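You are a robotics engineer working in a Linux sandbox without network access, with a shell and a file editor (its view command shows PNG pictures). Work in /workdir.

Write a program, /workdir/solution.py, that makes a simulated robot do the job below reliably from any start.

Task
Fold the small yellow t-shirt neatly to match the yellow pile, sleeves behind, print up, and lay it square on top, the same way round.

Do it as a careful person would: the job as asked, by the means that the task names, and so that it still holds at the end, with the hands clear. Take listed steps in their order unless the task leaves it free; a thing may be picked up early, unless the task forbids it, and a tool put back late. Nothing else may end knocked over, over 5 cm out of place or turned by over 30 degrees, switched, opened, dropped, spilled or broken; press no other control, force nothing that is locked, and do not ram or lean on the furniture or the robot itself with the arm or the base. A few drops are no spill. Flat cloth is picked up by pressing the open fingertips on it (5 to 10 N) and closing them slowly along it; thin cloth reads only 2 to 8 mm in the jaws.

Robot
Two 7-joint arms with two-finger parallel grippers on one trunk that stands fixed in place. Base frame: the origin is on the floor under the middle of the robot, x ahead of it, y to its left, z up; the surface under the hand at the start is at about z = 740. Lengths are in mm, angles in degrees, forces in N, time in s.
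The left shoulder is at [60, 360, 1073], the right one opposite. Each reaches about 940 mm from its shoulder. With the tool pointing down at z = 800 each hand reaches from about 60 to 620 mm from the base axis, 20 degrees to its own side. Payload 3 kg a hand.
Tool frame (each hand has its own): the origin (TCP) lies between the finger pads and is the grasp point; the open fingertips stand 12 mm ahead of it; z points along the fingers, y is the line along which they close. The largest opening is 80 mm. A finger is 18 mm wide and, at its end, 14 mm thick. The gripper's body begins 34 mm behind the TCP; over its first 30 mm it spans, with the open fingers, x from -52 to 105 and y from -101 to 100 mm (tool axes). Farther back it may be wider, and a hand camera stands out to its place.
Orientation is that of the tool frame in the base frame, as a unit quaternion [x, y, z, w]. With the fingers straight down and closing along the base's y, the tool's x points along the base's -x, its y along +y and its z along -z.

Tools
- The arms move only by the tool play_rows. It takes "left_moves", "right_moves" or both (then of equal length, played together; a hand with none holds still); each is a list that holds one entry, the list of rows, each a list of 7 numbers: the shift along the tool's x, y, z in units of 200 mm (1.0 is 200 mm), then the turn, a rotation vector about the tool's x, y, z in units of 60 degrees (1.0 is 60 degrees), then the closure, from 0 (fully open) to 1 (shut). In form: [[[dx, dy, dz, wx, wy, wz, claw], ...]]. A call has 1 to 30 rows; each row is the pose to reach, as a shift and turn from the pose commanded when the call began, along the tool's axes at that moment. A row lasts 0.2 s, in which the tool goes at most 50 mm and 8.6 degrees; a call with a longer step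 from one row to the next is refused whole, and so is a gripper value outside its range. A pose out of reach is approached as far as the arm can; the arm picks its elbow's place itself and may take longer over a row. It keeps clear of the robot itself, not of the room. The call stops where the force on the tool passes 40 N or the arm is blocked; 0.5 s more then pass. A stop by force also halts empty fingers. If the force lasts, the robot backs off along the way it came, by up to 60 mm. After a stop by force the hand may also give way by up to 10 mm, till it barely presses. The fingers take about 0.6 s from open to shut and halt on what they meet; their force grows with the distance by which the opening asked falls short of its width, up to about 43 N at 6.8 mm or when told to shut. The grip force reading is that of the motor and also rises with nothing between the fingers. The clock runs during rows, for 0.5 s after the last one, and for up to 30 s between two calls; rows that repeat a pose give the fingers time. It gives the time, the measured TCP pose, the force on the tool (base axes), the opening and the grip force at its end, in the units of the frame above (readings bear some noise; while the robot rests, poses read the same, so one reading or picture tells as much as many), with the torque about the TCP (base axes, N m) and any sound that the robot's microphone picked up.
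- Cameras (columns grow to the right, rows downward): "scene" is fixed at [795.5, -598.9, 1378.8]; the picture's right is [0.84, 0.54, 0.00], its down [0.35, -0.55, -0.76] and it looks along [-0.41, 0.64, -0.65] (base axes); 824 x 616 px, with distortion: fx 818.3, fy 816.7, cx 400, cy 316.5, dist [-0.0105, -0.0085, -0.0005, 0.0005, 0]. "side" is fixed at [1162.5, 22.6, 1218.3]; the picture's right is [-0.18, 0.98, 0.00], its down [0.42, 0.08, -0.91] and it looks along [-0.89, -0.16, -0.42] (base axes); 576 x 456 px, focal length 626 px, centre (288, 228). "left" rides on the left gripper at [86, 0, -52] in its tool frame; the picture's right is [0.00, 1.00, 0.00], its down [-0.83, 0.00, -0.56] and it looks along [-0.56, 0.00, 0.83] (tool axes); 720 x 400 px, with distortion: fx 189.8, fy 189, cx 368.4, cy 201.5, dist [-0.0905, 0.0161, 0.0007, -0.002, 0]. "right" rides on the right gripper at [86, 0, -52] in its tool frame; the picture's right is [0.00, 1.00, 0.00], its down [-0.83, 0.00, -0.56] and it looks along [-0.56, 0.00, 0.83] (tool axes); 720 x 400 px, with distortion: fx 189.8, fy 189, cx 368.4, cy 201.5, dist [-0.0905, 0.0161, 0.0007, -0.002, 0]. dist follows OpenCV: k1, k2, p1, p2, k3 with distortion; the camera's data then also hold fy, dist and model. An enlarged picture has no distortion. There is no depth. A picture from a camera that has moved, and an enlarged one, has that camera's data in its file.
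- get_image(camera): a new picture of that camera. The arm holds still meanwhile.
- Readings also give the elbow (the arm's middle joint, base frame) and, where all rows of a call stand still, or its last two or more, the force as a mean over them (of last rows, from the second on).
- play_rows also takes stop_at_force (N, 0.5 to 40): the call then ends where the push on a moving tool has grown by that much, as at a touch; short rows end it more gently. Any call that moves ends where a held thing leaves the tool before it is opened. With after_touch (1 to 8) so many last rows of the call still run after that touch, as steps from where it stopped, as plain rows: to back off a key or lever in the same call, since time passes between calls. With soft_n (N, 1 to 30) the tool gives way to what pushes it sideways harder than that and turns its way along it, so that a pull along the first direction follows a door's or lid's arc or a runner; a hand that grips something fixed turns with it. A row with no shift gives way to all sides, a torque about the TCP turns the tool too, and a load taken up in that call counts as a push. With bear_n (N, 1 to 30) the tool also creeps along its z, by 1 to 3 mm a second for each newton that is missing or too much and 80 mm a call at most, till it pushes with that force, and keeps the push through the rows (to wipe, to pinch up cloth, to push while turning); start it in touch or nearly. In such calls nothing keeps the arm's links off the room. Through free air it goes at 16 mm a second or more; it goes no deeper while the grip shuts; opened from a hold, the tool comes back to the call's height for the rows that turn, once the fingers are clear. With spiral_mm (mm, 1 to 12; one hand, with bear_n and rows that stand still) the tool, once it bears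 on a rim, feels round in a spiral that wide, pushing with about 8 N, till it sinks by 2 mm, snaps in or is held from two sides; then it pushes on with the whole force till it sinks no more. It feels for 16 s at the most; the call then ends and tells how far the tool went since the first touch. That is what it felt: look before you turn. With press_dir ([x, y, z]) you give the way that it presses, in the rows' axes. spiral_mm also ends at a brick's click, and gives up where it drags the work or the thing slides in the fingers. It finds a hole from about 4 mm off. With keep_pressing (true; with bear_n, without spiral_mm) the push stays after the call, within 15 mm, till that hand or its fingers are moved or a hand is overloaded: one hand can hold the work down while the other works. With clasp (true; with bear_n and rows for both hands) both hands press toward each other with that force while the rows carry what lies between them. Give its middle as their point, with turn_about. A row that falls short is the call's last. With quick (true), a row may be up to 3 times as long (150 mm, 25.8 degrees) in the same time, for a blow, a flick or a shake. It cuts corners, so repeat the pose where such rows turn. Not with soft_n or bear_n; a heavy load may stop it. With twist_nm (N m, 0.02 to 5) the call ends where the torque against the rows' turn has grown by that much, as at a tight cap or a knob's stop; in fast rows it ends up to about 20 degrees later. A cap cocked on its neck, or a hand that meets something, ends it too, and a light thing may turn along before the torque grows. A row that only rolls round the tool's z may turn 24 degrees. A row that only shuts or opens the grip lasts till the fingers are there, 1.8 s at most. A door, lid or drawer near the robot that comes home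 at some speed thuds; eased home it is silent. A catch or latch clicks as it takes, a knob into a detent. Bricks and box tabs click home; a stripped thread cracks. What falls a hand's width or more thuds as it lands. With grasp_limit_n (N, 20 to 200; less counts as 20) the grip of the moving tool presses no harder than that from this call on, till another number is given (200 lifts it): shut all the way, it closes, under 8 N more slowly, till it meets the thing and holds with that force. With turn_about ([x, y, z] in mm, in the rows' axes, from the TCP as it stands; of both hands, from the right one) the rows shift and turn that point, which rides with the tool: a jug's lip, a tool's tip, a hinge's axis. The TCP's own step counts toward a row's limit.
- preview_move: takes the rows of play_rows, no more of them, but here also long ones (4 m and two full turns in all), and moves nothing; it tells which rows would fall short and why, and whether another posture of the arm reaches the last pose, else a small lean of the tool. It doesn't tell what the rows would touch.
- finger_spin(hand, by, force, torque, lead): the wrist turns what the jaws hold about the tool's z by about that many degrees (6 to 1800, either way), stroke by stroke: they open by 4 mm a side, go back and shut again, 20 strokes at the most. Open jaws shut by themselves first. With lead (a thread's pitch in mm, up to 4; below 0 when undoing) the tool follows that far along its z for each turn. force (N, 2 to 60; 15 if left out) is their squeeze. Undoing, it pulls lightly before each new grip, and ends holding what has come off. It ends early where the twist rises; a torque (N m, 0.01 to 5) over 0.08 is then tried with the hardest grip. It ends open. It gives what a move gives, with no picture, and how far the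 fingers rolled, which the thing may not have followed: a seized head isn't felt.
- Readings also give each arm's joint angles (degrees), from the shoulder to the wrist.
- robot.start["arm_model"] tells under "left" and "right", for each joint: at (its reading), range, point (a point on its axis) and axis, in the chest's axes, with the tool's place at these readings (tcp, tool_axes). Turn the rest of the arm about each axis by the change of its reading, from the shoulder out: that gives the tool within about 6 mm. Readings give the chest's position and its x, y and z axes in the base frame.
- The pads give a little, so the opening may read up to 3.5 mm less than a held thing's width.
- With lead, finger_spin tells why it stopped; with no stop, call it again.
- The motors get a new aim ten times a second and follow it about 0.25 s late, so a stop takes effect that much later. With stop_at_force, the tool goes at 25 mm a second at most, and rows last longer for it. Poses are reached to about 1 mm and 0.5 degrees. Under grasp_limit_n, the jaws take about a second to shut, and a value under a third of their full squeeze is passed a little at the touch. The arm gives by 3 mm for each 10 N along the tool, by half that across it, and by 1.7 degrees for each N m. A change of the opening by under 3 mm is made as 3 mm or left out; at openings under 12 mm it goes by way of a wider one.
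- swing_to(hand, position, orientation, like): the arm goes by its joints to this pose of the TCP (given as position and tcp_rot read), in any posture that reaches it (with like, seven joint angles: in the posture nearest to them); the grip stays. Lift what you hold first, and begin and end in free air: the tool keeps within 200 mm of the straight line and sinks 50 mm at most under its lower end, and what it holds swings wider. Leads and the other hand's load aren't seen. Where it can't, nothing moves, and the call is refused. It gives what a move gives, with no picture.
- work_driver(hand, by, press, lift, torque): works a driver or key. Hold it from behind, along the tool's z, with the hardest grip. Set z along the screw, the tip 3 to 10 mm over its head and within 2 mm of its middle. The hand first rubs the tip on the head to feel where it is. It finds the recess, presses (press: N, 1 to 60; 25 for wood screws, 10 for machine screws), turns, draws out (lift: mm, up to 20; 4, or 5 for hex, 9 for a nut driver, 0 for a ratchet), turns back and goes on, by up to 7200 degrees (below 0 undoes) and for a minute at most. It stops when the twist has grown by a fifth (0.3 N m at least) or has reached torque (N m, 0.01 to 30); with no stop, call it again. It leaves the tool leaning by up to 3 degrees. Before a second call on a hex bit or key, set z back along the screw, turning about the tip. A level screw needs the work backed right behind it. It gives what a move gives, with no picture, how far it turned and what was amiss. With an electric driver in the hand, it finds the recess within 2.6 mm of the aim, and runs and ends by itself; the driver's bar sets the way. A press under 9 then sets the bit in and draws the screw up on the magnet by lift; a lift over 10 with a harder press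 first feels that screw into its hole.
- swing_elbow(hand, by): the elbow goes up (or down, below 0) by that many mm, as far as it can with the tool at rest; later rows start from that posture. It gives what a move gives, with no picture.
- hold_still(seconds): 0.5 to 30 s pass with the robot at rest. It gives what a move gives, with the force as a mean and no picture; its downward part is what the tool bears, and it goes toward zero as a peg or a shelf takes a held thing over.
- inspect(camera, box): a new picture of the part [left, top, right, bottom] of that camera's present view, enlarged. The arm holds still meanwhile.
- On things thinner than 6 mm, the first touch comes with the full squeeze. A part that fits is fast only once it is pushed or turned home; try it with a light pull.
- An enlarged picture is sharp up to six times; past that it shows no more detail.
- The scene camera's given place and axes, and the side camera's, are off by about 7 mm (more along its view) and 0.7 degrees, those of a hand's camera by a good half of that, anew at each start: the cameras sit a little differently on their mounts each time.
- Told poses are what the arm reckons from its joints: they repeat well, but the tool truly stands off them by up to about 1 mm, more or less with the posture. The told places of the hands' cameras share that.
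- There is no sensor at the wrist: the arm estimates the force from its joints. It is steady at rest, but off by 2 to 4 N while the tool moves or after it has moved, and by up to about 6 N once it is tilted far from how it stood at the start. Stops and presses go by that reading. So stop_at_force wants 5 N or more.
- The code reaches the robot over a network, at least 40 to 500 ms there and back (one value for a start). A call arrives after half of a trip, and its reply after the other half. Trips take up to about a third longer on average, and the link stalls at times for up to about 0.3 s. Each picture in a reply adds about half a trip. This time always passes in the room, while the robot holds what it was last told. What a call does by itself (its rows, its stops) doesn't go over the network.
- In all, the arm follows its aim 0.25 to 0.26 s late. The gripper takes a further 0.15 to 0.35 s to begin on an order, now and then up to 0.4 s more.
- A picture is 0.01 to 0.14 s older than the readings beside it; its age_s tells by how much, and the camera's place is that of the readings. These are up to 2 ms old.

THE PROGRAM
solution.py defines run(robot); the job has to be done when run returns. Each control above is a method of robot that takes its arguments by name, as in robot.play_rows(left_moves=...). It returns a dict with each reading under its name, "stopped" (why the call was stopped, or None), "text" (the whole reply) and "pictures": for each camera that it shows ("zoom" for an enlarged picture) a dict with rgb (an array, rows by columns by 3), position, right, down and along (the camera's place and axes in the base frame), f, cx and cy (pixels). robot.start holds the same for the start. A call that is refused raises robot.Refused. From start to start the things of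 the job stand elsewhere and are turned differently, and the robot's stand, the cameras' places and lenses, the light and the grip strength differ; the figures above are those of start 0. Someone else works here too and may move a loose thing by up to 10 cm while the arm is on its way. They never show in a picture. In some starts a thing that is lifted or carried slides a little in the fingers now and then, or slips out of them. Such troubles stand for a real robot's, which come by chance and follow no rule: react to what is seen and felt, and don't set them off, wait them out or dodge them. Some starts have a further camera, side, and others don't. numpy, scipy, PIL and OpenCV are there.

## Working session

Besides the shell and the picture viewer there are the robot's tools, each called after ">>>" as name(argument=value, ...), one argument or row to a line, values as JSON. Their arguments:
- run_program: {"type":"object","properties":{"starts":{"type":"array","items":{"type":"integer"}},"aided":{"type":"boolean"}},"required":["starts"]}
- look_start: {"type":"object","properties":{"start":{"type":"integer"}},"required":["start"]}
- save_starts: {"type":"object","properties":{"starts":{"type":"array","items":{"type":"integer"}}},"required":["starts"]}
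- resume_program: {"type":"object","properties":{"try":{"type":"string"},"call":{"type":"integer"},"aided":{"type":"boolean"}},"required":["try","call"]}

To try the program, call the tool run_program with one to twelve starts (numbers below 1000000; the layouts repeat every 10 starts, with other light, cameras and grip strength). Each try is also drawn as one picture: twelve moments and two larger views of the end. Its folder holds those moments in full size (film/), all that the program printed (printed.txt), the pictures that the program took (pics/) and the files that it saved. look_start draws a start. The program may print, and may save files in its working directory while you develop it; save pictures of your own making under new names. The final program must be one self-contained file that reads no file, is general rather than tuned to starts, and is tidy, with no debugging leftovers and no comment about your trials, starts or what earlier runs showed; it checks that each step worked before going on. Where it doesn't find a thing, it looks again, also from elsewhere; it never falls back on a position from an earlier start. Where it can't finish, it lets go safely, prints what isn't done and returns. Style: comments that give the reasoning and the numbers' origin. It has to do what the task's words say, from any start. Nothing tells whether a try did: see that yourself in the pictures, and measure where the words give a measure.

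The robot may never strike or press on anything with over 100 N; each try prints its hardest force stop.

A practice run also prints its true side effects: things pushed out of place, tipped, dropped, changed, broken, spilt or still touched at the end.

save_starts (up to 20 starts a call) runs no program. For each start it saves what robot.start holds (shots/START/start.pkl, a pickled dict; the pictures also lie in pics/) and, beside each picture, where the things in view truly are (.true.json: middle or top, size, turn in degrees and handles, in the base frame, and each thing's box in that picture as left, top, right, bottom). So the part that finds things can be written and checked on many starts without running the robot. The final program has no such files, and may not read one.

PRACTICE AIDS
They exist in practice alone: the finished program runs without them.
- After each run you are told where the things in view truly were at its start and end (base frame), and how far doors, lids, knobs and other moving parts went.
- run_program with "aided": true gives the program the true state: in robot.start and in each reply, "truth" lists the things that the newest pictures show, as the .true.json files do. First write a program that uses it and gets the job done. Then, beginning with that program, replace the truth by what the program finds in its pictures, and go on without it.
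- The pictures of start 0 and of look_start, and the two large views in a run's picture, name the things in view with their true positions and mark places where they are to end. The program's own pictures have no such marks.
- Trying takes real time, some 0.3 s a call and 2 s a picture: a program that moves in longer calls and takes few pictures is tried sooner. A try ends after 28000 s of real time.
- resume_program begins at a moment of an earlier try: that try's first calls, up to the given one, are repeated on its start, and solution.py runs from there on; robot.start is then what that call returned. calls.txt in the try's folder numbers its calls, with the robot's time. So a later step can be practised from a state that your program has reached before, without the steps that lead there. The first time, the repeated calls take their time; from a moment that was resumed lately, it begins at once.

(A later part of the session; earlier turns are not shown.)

View /workdir/w/m.png

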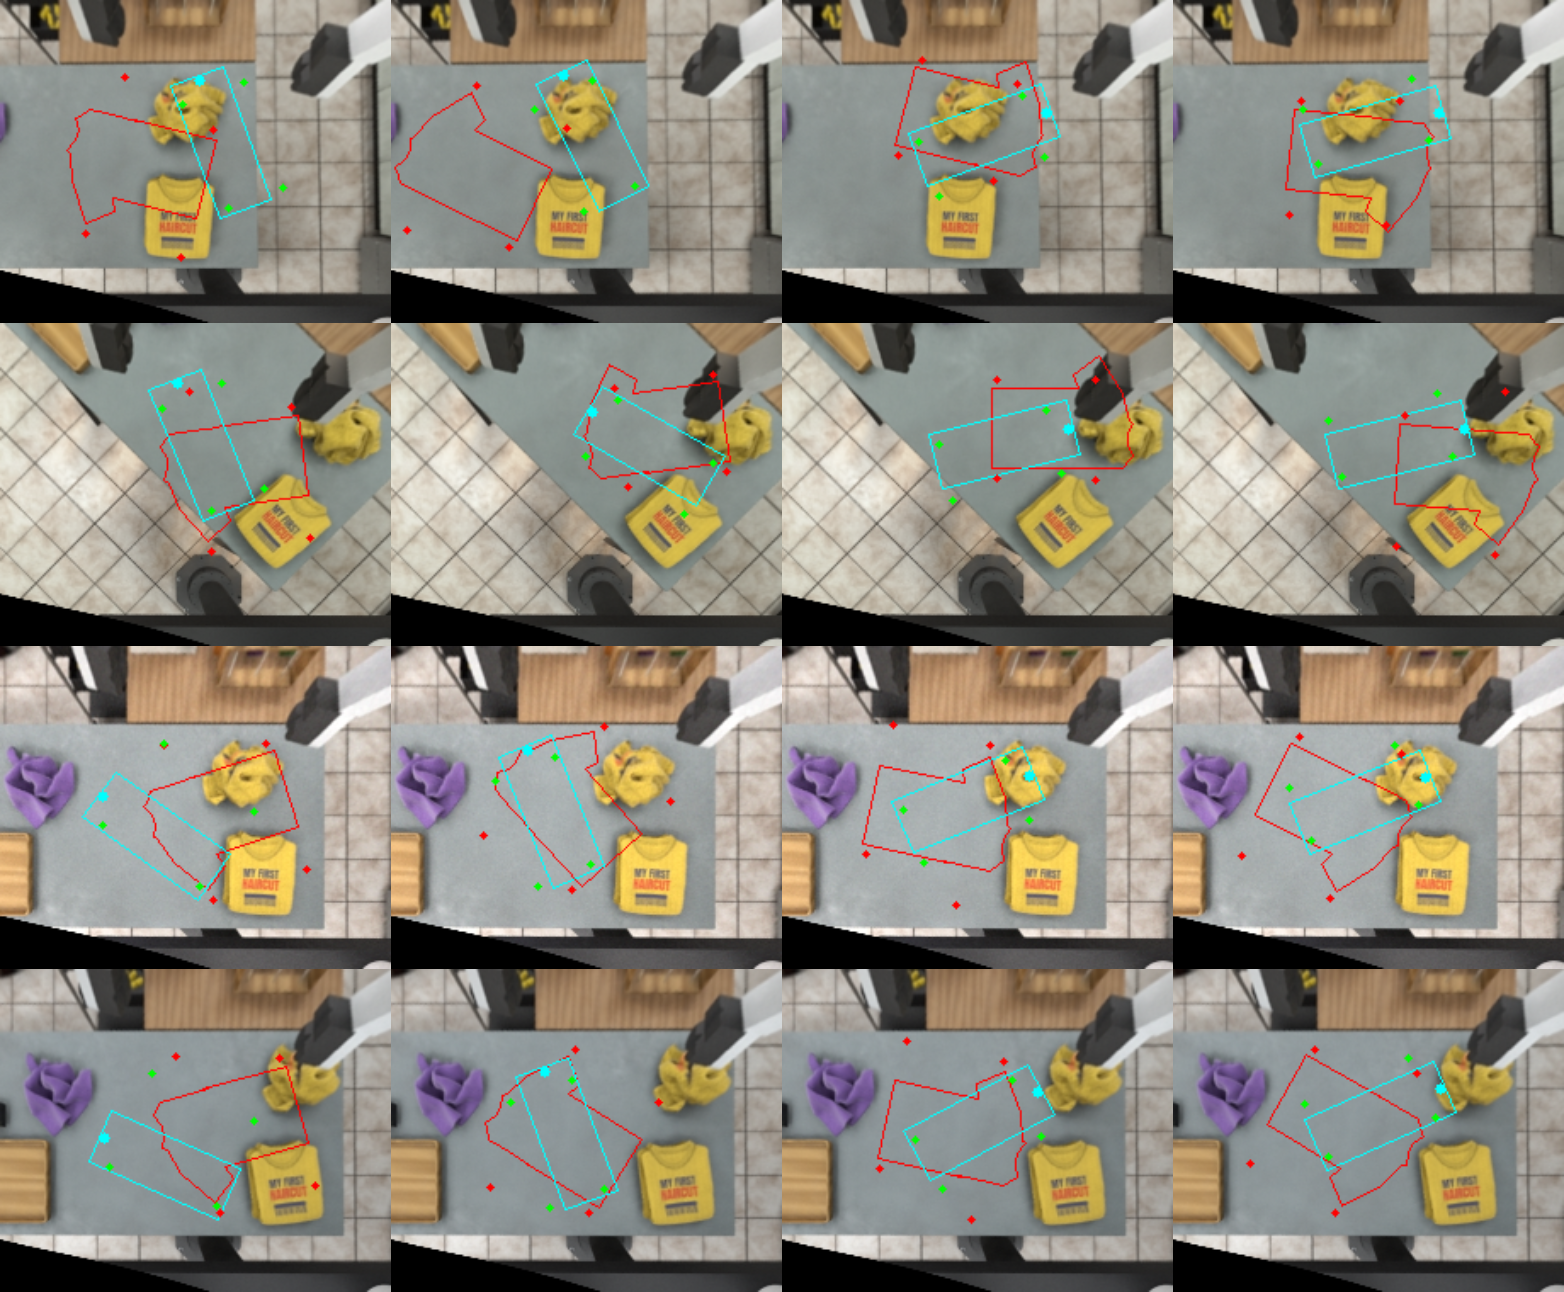

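```bash
cd /workdir; wc -l dev/main.py; sed -n 1,420p dev/main.py
```

```text
1273 dev/main.py
"""Fold the yellow t-shirt like those on the yellow pile and lay it on top of them.

1. Open it out.  What hangs lowest from any grip is a corner, so a few regrasps end with
   two opposite corners in the hands.  Laid down by these, the shirt shows a whole side.
2. Fold the sides.  Hung by that side's sleeve and hem corner it unfurls.  It is laid on its
   print and the held side is turned in.  Taken by this crease and turned like a page over
   the other side, it becomes a strip with the print up and both sleeves behind.
3. Fold it in half.  Picked up across its middle and trailed onto the pile, the hem half
   ends under the collar half.
Each step ends with a look, and what is seen decides the next one.

Places on the table are complex numbers x + iy, directions are complex numbers of length 1,
and heights count from the table top.  Lengths are in mm, angles in degrees.
"""
from collections import namedtuple

import cv2
import numpy as np
from scipy import ndimage
from scipy.optimize import least_squares
from scipy.spatial.transform import Rotation
import os, re, time  #D
np.set_printoptions(precision=1, suppress=True, linewidth=220)  #D
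_LOG = open('log.txt', 'w'); _N = [0]  #D
START = int((re.findall(r'start(\d+)', os.getcwd()) or [0])[-1])  #D
def log(*a): print(*[np.round(v, 2) if isinstance(v, (float, complex)) else v for v in a], file=_LOG, flush=True)  #D
def save(name, rgb): _N[0] += 1; cv2.imwrite('v%02d_%s.jpg' % (_N[0], name), np.ascontiguousarray(rgb[..., ::-1]))  #D

# The robot, from its description.
HANDS = ('left', 'right')
OTHER = {'left': 'right', 'right': 'left'}
SIDE = {'left': 1, 'right': -1}
SHOULDER = {'left': 60 + 360j, 'right': 60 - 360j}
TABLE = 740.0
SHOULDER_HEIGHT = 1073.0 - TABLE
CAMERA_AT = np.array([86.0, 0.0, -52.0])
CAMERA_AXES = np.array([[0, 1, 0], [-0.826, 0, -0.563], [-0.563, 0, 0.826]])
# Distance from shoulder to wrist within which the elbow keeps off the ends of its range.
STRETCH = (225, 707)
# Turn of the hand against the arm's direction that the last joint allows, less 15 degrees.
YAW_RANGE = {'left': (-194, 104), 'right': (-104, 194)}

# The shirt's measures as u + iv: u runs from the back of the neck to the hem, v across.
COLLAR, SHOULDER_SEAM = -13 + 49j, 20 + 135j
SLEEVE_TIP, CUFF_END, ARMPIT, HEM_CORNER = 90 + 245j, 163 + 192j, 150 + 152j, 402 + 150j
BAND = 122                     # u of the middle of the print's red line
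# Where the lengthwise folds lie, at the u where they are held.  The strip spreads by about 20
# on its way to the pile, most at the hem, so it is made that much narrower than the pile.
CREASES = np.array([50 + 85j, 382 + 78j])
# Where the cloth leaves fingers that hold a side: 20 in from each corner, and half their opening more.
SIDE_GRIPS = np.array([SLEEVE_TIP + 7 - 43j, HEM_CORNER - 14 - 38j])
WAIST = 208                    # u of the cross fold: the pile's length, less the collar's points
# A folded shirt of the pile, about its middle: its red line, its size and its thickness.
PILE_BAND, PILE_LENGTH, PILE_WIDTH, LAYER = 27, 222, 183, 21

APART = 16                     # lean by which two hands make room for each other's wrists
FEASIBLE = 7                   # a plan that costs more breaks a limit of the arms or the table
TIME_LIMIT = 1500              # s; no new attempt is begun after this
TIME_LIMIT = 300  #D


class Mishap(Exception):
    """A step didn't work out; the shirt is opened out anew."""


# ---------------------------------------------------------------------------- geometry

def cis(angle):
    return np.exp(1j * np.radians(angle))


def deg(z):
    return np.angle(z, deg=True)


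def unit(z):
    return z / (np.abs(z) + 1e-9)


def dot(a, b):
    return (a * np.conj(b)).real


def mirrored(half):
    """The closed outline of which these points are one half."""
    half = np.array(half, complex)
    return np.concatenate([half, np.conj(half[::-1])])


def along_outline(corners, step):
    return np.concatenate([np.linspace(a, b, int(abs(b - a) / step) + 1, endpoint=False)
                           for a, b in zip(corners, np.roll(corners, -1))])


def crease_at(u):
    return np.interp(u, CREASES.real, CREASES.imag)


def clipped(points, least=-np.inf, most=np.inf):
    return np.real(points) + 1j * np.clip(np.imag(points), least, most)


FLAT = mirrored([2 + 15j, COLLAR, -3 + 56j, SHOULDER_SEAM, SLEEVE_TIP, CUFF_END, ARMPIT, HEM_CORNER])
ONE_SIDE_IN = clipped(np.append(FLAT, [200, 275 + 150j, 275 - 150j, 402]), most=85)
FOLDED = mirrored([-95 + 15j, -108 + 49j, -99 + 58j, -87 + 88j, 97 + 87j, 107 + 76j])


class Frame:
    """Axes on the table: an origin and the direction of u; v is to its left, or with sign -1 its right."""

    def __init__(self, origin, axis, sign=1):
        self.origin, self.axis, self.sign = origin, axis, sign

    def __call__(self, local):
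        return self.origin + self.axis * (local if self.sign > 0 else np.conj(local))

    def way(self, local):
        return self(local) - self.origin

    def local(self, place):
        local = (place - self.origin) / self.axis
        return local if self.sign > 0 else np.conj(local)


# ---------------------------------------------------------------------------- the arms

def tool_axes(yaw, lean):
    """Fingers down and turned by yaw, then pointing toward `lean` by its length in degrees.

    They close along i * cis(yaw), and the camera is on the side -cis(yaw).
    """
    tilt = Rotation.from_rotvec([lean.imag, -lean.real, 0], degrees=True)
    return (tilt * Rotation.from_euler('z', yaw, degrees=True)).as_matrix() @ np.diag([-1.0, 1, -1])


def stretch(hand, place, height, lean):
    """Distance from shoulder to wrist; the wrist is 207 behind the TCP and 88 off its axis."""
    tilt = np.radians(np.abs(lean))
    level, up = np.sin(tilt) * unit(lean), -np.cos(tilt)
    away, rise = SHOULDER[hand] - place + 207 * level, SHOULDER_HEIGHT - height + 207 * up
    axial = dot(away, level) + rise * up
    return np.hypot(axial, np.sqrt(np.abs(away) ** 2 + rise ** 2 - axial ** 2) - 88)


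def overstretch(hand, place, height, lean):
    length = stretch(hand, place, height, lean)
    return np.maximum(length - STRETCH[1], STRETCH[0] - length)


def allowed_yaw(hand, place, yaw):
    return np.clip(yaw, *(deg(place - SHOULDER[hand]) + np.array(YAW_RANGE[hand])))


# A way point of two hands that hold the cloth between them; speed is in mm a row.
Stop = namedtuple('Stop', 'places heights lean gap speed', defaults=(0, 0, 25))


def to(place=np.nan, height=np.nan, yaw=np.nan, lean=np.nan, gap=np.nan):
    """A way point of one hand; what is left out stays as it is."""
    return np.array([place, height, yaw, lean, gap], complex)


def balls(hand, place, height, lean, yaw=None):
    """An arm with its elbow up, as balls (place, height, radius) that include a margin.

    The forearm bulges to its left at the wrist.  With a yaw, the gripper's body is added.
    """
    tilt = np.radians(np.abs(lean))
    back, up = -np.sin(tilt) * unit(lean), np.cos(tilt)
    out = unit(place + 207 * back - SHOULDER[hand])
    wrist, level = place + 207 * back - 88 * out, height + 207 * up + 88 * dot(back, out)
    forearm, rise = 0.75 * (SHOULDER[hand] - wrist), 630 - level
    parts = [(place + 110 * back, height + 110 * up, 66), (place + 237 * back, height + 237 * up, 50),
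             (wrist, level, 84), (wrist + 36j * out, level, 84),
             (wrist + 36j * out + 0.3 * forearm, level + 0.3 * rise, 66), (wrist + 0.6 * forearm, level + 0.6 * rise, 60)]
    if yaw is not None:
        parts += [(place + 60 * back + cis(yaw) * side, height + 60 * up, 45) for side in (70j, -70j, -80)]
    return parts


def clearance(left, right):
    """Room between the two arms; each is given by the arguments of `balls`."""
    return np.min([np.hypot(np.abs(a - b), height_a - height_b) - radius_a - radius_b
                   for a, height_a, radius_a in balls('left', *left)
                   for b, height_b, radius_b in balls('right', *right)], axis=0)


def parked(hand):
    """Out of the other arm's way and above all that stands on the table."""
    return to(SHOULDER[hand] + 450 * cis(55 * SIDE[hand]), 330, 55 * SIDE[hand], 0)


def viewing(hand, target, height):
    """The pose that has the camera over the target, or as near to that as the arm gets."""
    distance, outward = abs(target - SHOULDER[hand]), unit(target - SHOULDER[hand])
    radius = np.clip(distance, 300, 560)
    # The fingers hide the far rim of the picture, so its middle aims 17 degrees past the
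    # target; the camera itself looks 34 degrees ahead of the fingers.
    lean = (np.degrees(np.arctan2(distance - radius, height)) - 17) * outward
    x, y, z = tool_axes(deg(outward), lean) @ CAMERA_AT
    return to(SHOULDER[hand] + radius * outward - complex(x, y), height - z, deg(outward), lean, 80)


class Arms:
    """Plays way points as rows and keeps track of the commanded poses and of what is held."""

    def __init__(self, robot):
        self.robot, self.reading = robot, robot.start
        if 't' not in self.reading: self.reading = robot.hold_still(seconds=.5)  #D
        self.pose, self.axes, self.holding = {}, {}, set()
        for hand in HANDS:
            self.pose[hand] = to(yaw=0, gap=self.reading[hand + '_width'])
            self.pose[hand][2] = deg(complex(*self.reading[hand + '_position'][:2]) - SHOULDER[hand]) + SIDE[hand] * self.reading[hand + '_joint angles'][6]  #D
            self.take_reading(hand)

    def place(self, hand):
        return self.pose[hand][0]

    def height(self, hand):
        return self.pose[hand][1].real

    def yaw(self, hand):
        return self.pose[hand][2].real

    def has_cloth(self, hand):
        """Shut on nothing the jaws read 0, on one layer 2 mm."""
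        return self.reading[hand + '_width'] > 1

    def take_stock(self):
        """After a call that broke off, go by what the jaws read."""
        self.holding = {hand for hand in HANDS if 1 < self.reading[hand + '_width'] < 25}
        for hand in HANDS:
            self.pose[hand][4] = 0 if hand in self.holding else max(40, self.reading[hand + '_width'])

    def take_reading(self, hand):
        x, y, z = self.reading[hand + '_position']
        axes = Rotation.from_quat(self.reading[hand + '_tcp_rot']).as_matrix()
        lean = unit(complex(*axes[:2, 2])) * np.degrees(np.arccos(min(1, -axes[2, 2])))
        upright = tool_axes(0, lean).T @ axes
        yaw = self.yaw(hand) + deg(complex(upright[0, 0], -upright[1, 0]) / cis(self.yaw(hand)))
        self.pose[hand] = to(complex(x, y), z - TABLE, yaw, lean, self.pose[hand][4])
        self.axes[hand] = axes

    @staticmethod
    def reachable_axes(hand, pose):
        """The pose's axes, leaning out or in by as much as it takes to reach its place."""
        place, height, yaw, lean = pose[0], pose[1].real, pose[2].real, pose[3]
        far = stretch(hand, place, height, lean) > np.mean(STRETCH)
        leans = lean + (1 if far else -1) * unit(place - SHOULDER[hand]) * np.arange(90)
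        # Near the table the hand's body, 105 from its axis, limits the lean.
        leans = leans[np.abs(leans) <= max(abs(lean), min(60, 28 + height / 4))]
        lean = leans[np.argmin(np.maximum(overstretch(hand, place, height, leans), 0))]
        return tool_axes(allowed_yaw(hand, place, yaw), lean)

    def steps(self, ways, speeds):
        """Cut the ways into steps that a row allows (50 mm and 8.6 degrees), both hands abreast."""
        pose, axes, steps = dict(self.pose), dict(self.axes), []
        for k in range(max(map(len, ways.values()))):
            start = dict(pose)
            goal = {hand: np.where(np.isnan(way[k]), pose[hand], way[k]) if k < len(way) else pose[hand]
                    for hand, way in ways.items()}
            change = np.abs([goal[hand] - pose[hand] for hand in ways])
            if change.max() < 1.2:
                continue
            count = np.ceil(max(np.hypot(change[:, 0], change[:, 1]).max() / speeds[min(k, len(speeds) - 1)],
                                np.hypot(change[:, 2], change[:, 3]).max() / 8, 1))
            for progress in np.arange(1, count + 1) / count:
                aim = {hand: self.between(hand, start[hand], goal[hand], progress) for hand in ways}
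                turn = {hand: Rotation.from_matrix(axes[hand].T @ self.reachable_axes(hand, aim[hand]))
                        for hand in ways}
                parts = int(max(max(np.degrees(turn[hand].magnitude()) / 8.4,
                                    np.linalg.norm((aim[hand] - pose[hand])[:2]) / 49.8) for hand in ways)) + 1
                for share in np.arange(1, parts + 1) / parts:
                    steps.append({hand: (pose[hand] + share * (aim[hand] - pose[hand]),
                                         axes[hand] @ Rotation.from_rotvec(share * turn[hand].as_rotvec()).as_matrix())
                                  for hand in ways})
                for hand in ways:
                    pose[hand], axes[hand] = steps[-1][hand]
        return steps

    def between(self, hand, start, goal, progress):
        """A pose on the straight line; a hand that moves alone bends it round its shoulder."""
        pose = start + progress * (goal - start)
        if len(self.holding) < 2:
            away = np.array([start[0], goal[0], pose[0]]) - SHOULDER[hand]
            pose[0] = SHOULDER[hand] + unit(away[2]) * max(abs(away[2]), min(430, *np.abs(away[:2])))
        return pose

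    def would_meet(self, steps):
        """Whether these steps leave the arms no room, and less than they have now."""
        poses = [np.array([self.pose[hand]] + [step[hand][0] for step in steps if hand in step]).T for hand in HANDS]
        room = clearance(*[(pose[0], pose[1].real, pose[3], pose[2].real) for pose in poses])
        if room.min() < 25: log('   room', room.min(), room.argmin(), len(room))  #D
        return room.min() < min(0, room[0] - 5)

    def row(self, hand, pose, axes):
        change = pose - self.pose[hand]
        shift = self.axes[hand].T @ [change[0].real, change[0].imag, change[1].real]
        turn = Rotation.from_matrix(self.axes[hand].T @ axes).as_rotvec(degrees=True)
        return [float(v) for v in (*shift / 200, *turn / 60, np.clip(1 - pose[4].real / 80, 0, 1))]

    def feel_down(self, hand, height):
        """Sink toward a height until the fingers meet something."""
        steps = self.steps({hand: [to(height=height)]}, (6,))
        self.reading = self.robot.play_rows(
            stop_at_force=6, **{hand + '_moves': [[self.row(hand, *step[hand]) for step in steps]]})
        self.take_reading(hand)
        log('  felt', self.height(hand), self.reading['stopped'], self.reading[hand + '_wrist_force'])  #D

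    def move(self, speeds=(48,), **ways):
        """Lead each hand through its way points; speeds are in mm a row, one for each leg.

        Hands that would meet on the way go one after the other, in the order given.
        """
        steps = self.steps(ways, speeds)
        if steps and self.would_meet(steps):
            if len(ways) == 1 or len(self.holding) == 2:
                raise Mishap('the arms would meet')
            for hand, way in ways.items():
                self.move(speeds, **{hand: way})
            return
        for first in range(0, len(steps), 30):
            chunk = steps[first:first + 30]
            self.reading = self.robot.play_rows(
                **{hand + '_moves': [[self.row(hand, *step[hand]) for step in chunk]] for hand in ways})
            trouble = self.reading['stopped']
            if self.reading['t'] > TIME_LIMIT + 40: raise SystemExit  #D
            for hand in ways:
                self.pose[hand], self.axes[hand] = chunk[-1][hand]
                x, y, z = self.reading[hand + '_position']
                miss = np.hypot(abs(complex(x, y) - self.place(hand)), z - TABLE - self.height(hand))
                if miss > 4: log('   MISS', hand, miss, self.pose[hand])  #D
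                if miss > 4 or self.reading['stopped']:
                    self.take_reading(hand)
                if miss > 25:
                    trouble = trouble or f'the {hand} arm fell short'
                if self.pose[hand][4].real > 10:
                    self.holding.discard(hand)
            log('  t=%.1f (%d rows)' % (self.reading['t'], len(chunk)), *[f"{h[0].upper()} {np.round(self.reading[h + '_position'])} y{self.yaw(h):.0f} w{self.reading[h + '_width']} F{np.round(self.reading[h + '_wrist_force']).astype(int).tolist()} j3 {self.reading[h + '_joint angles'][2]:.0f} e{((complex(*self.reading[h + '_elbow'][:2]) - SHOULDER[h]) / unit(self.place(h) - SHOULDER[h])).imag:.0f}" for h in ways])  #D
            if trouble: log('   TEXT', [l for l in self.reading['text'].split('\n') if not l.startswith(('left_', 'right_', 'chest', 't:'))])  #D
            for hand in [hand for hand in self.holding if not self.has_cloth(hand)]:
                self.holding.discard(hand)
                trouble = f'the cloth slipped out of the {hand} hand'
            if trouble:
                raise Mishap(trouble)

    def approach(self, goals, fresh=False):
        """Ways for empty hands, up and over to poses well above the table, in the order given.

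        Row by row an elbow wanders sideways, until a joint is at its end.  An arm that shows this
        (or has far to turn, or is wanted `fresh`) is swung there at once, with its elbow up.
        """
        ways = {}
        for hand, goal in goals.items():
            if fresh or abs(self.reading[hand + '_joint angles'][2]) > 42 or abs(goal[2] - self.yaw(hand)) > 125:
                self.move(**ways, **{hand: [self.rise(hand)]})
                ways = {arrived: [to(), to()] for arrived in ways}
                self.swing(hand, np.where(np.isnan(goal), self.pose[hand], goal))
            ways[hand] = [self.rise(hand), goal]
        return ways

    def swing(self, hand, goal):
        place, bearing = goal[0], deg(goal[0] - SHOULDER[hand])
        yaw = allowed_yaw(hand, place, goal[2].real)
        try:
            self.reading = self.robot.swing_to(
                hand=hand, position=[place.real, place.imag, TABLE + goal[1].real],
                orientation=Rotation.from_matrix(self.reachable_axes(hand, goal)).as_quat().tolist(),
                like=[-SIDE[hand] * bearing, 0, 0, 125, 0, 55, SIDE[hand] * (yaw - bearing)])
        except self.robot.Refused as refusal:
            log('  SWING REFUSED', refusal)  #D
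            return
        self.pose[hand][2] = yaw
        self.take_reading(hand)
        log('  t=%.1f swing' % self.reading['t'], hand, self.reading[hand + '_position'], self.reading[hand + '_joint angles'], self.reading['stopped'])  #D
        if self.reading['stopped']:
            raise Mishap(self.reading['stopped'])

    def carry(self, stops, apart=0, loose=0):
        """Move both hands with the cloth between them; they turn with the line that joins them.

        Stops have the left hand first.  `apart` leans the wrists away from each other.  The way
        through the first `loose` stops may bend to give the arms room.
        """
        places = np.array([self.place(hand) for hand in HANDS])
        heights, yaws = np.array([self.pose[hand][1:3].real for hand in HANDS]).T
        middle, half = places.mean(), (places[0] - places[1]) / 2
        ticks, outward = 20 * np.arange(-7, 8), np.array([1, -1])
        shifts, ways, legs = (ticks[:, None] + 1j * ticks).ravel(), {hand: [] for hand in HANDS}, []
        for k, ((left, right), new_heights, lean, gap, speed) in enumerate(stops):
            ratio = (left - right) / 2 / half
            # Short chords, so that the span hardly changes while the pair turns.
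            count = int(max(abs(deg(ratio)) / 20, abs((left + right) / 2 - middle) / 140 if k <= loose else 0)) + 1
            for remaining in range(count, 0, -1):
                middle += ((left + right) / 2 - middle) / remaining
                heights = heights + (new_heights - heights) / remaining
                half, yaws = half * ratio ** (1 / count), yaws + deg(ratio) / count
                places, leans = middle + outward * half, lean - apart * outward * unit(half)
                if k < loose or (k == loose > 0 and remaining > 1):
                    cost = aloft_cost(places[:, None] + shifts, heights, leans) + np.abs(shifts) / 40
                    places = places + shifts[cost.argmin()]
                legs.append(speed)
                for hand, *pose in zip(HANDS, places, heights, yaws, leans):
                    ways[hand].append(to(*pose, gap))
        self.move(legs, **ways)

    def pinch(self, stances, gap, floor=0, fresh=False):
        """Press the open fingertips on the cloth with about 7 N, shut them and lift a little.

        A stance is (place, yaw, lean).  A floor above the table's is felt for.
        """
        for _ in range(2):
            # The fingertips stand 12 ahead of the TCP and are 18 wide.
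            touch = {hand: floor + 1 + 12 * cis(abs(lean)).real + 9 * cis(abs(lean)).imag
                     for hand, (_, _, lean) in stances.items()}
            # The hand that is over the table goes first and so makes room for the other.
            goals = {hand: to(stances[hand][0], 150, *stances[hand][1:], gap) if hand in stances else parked(hand)
                     for hand in sorted(HANDS, key=lambda h: (h in stances, SIDE[h] * self.place(h).imag))
                     if hand not in self.holding}
            ways = self.approach(goals, fresh)
```

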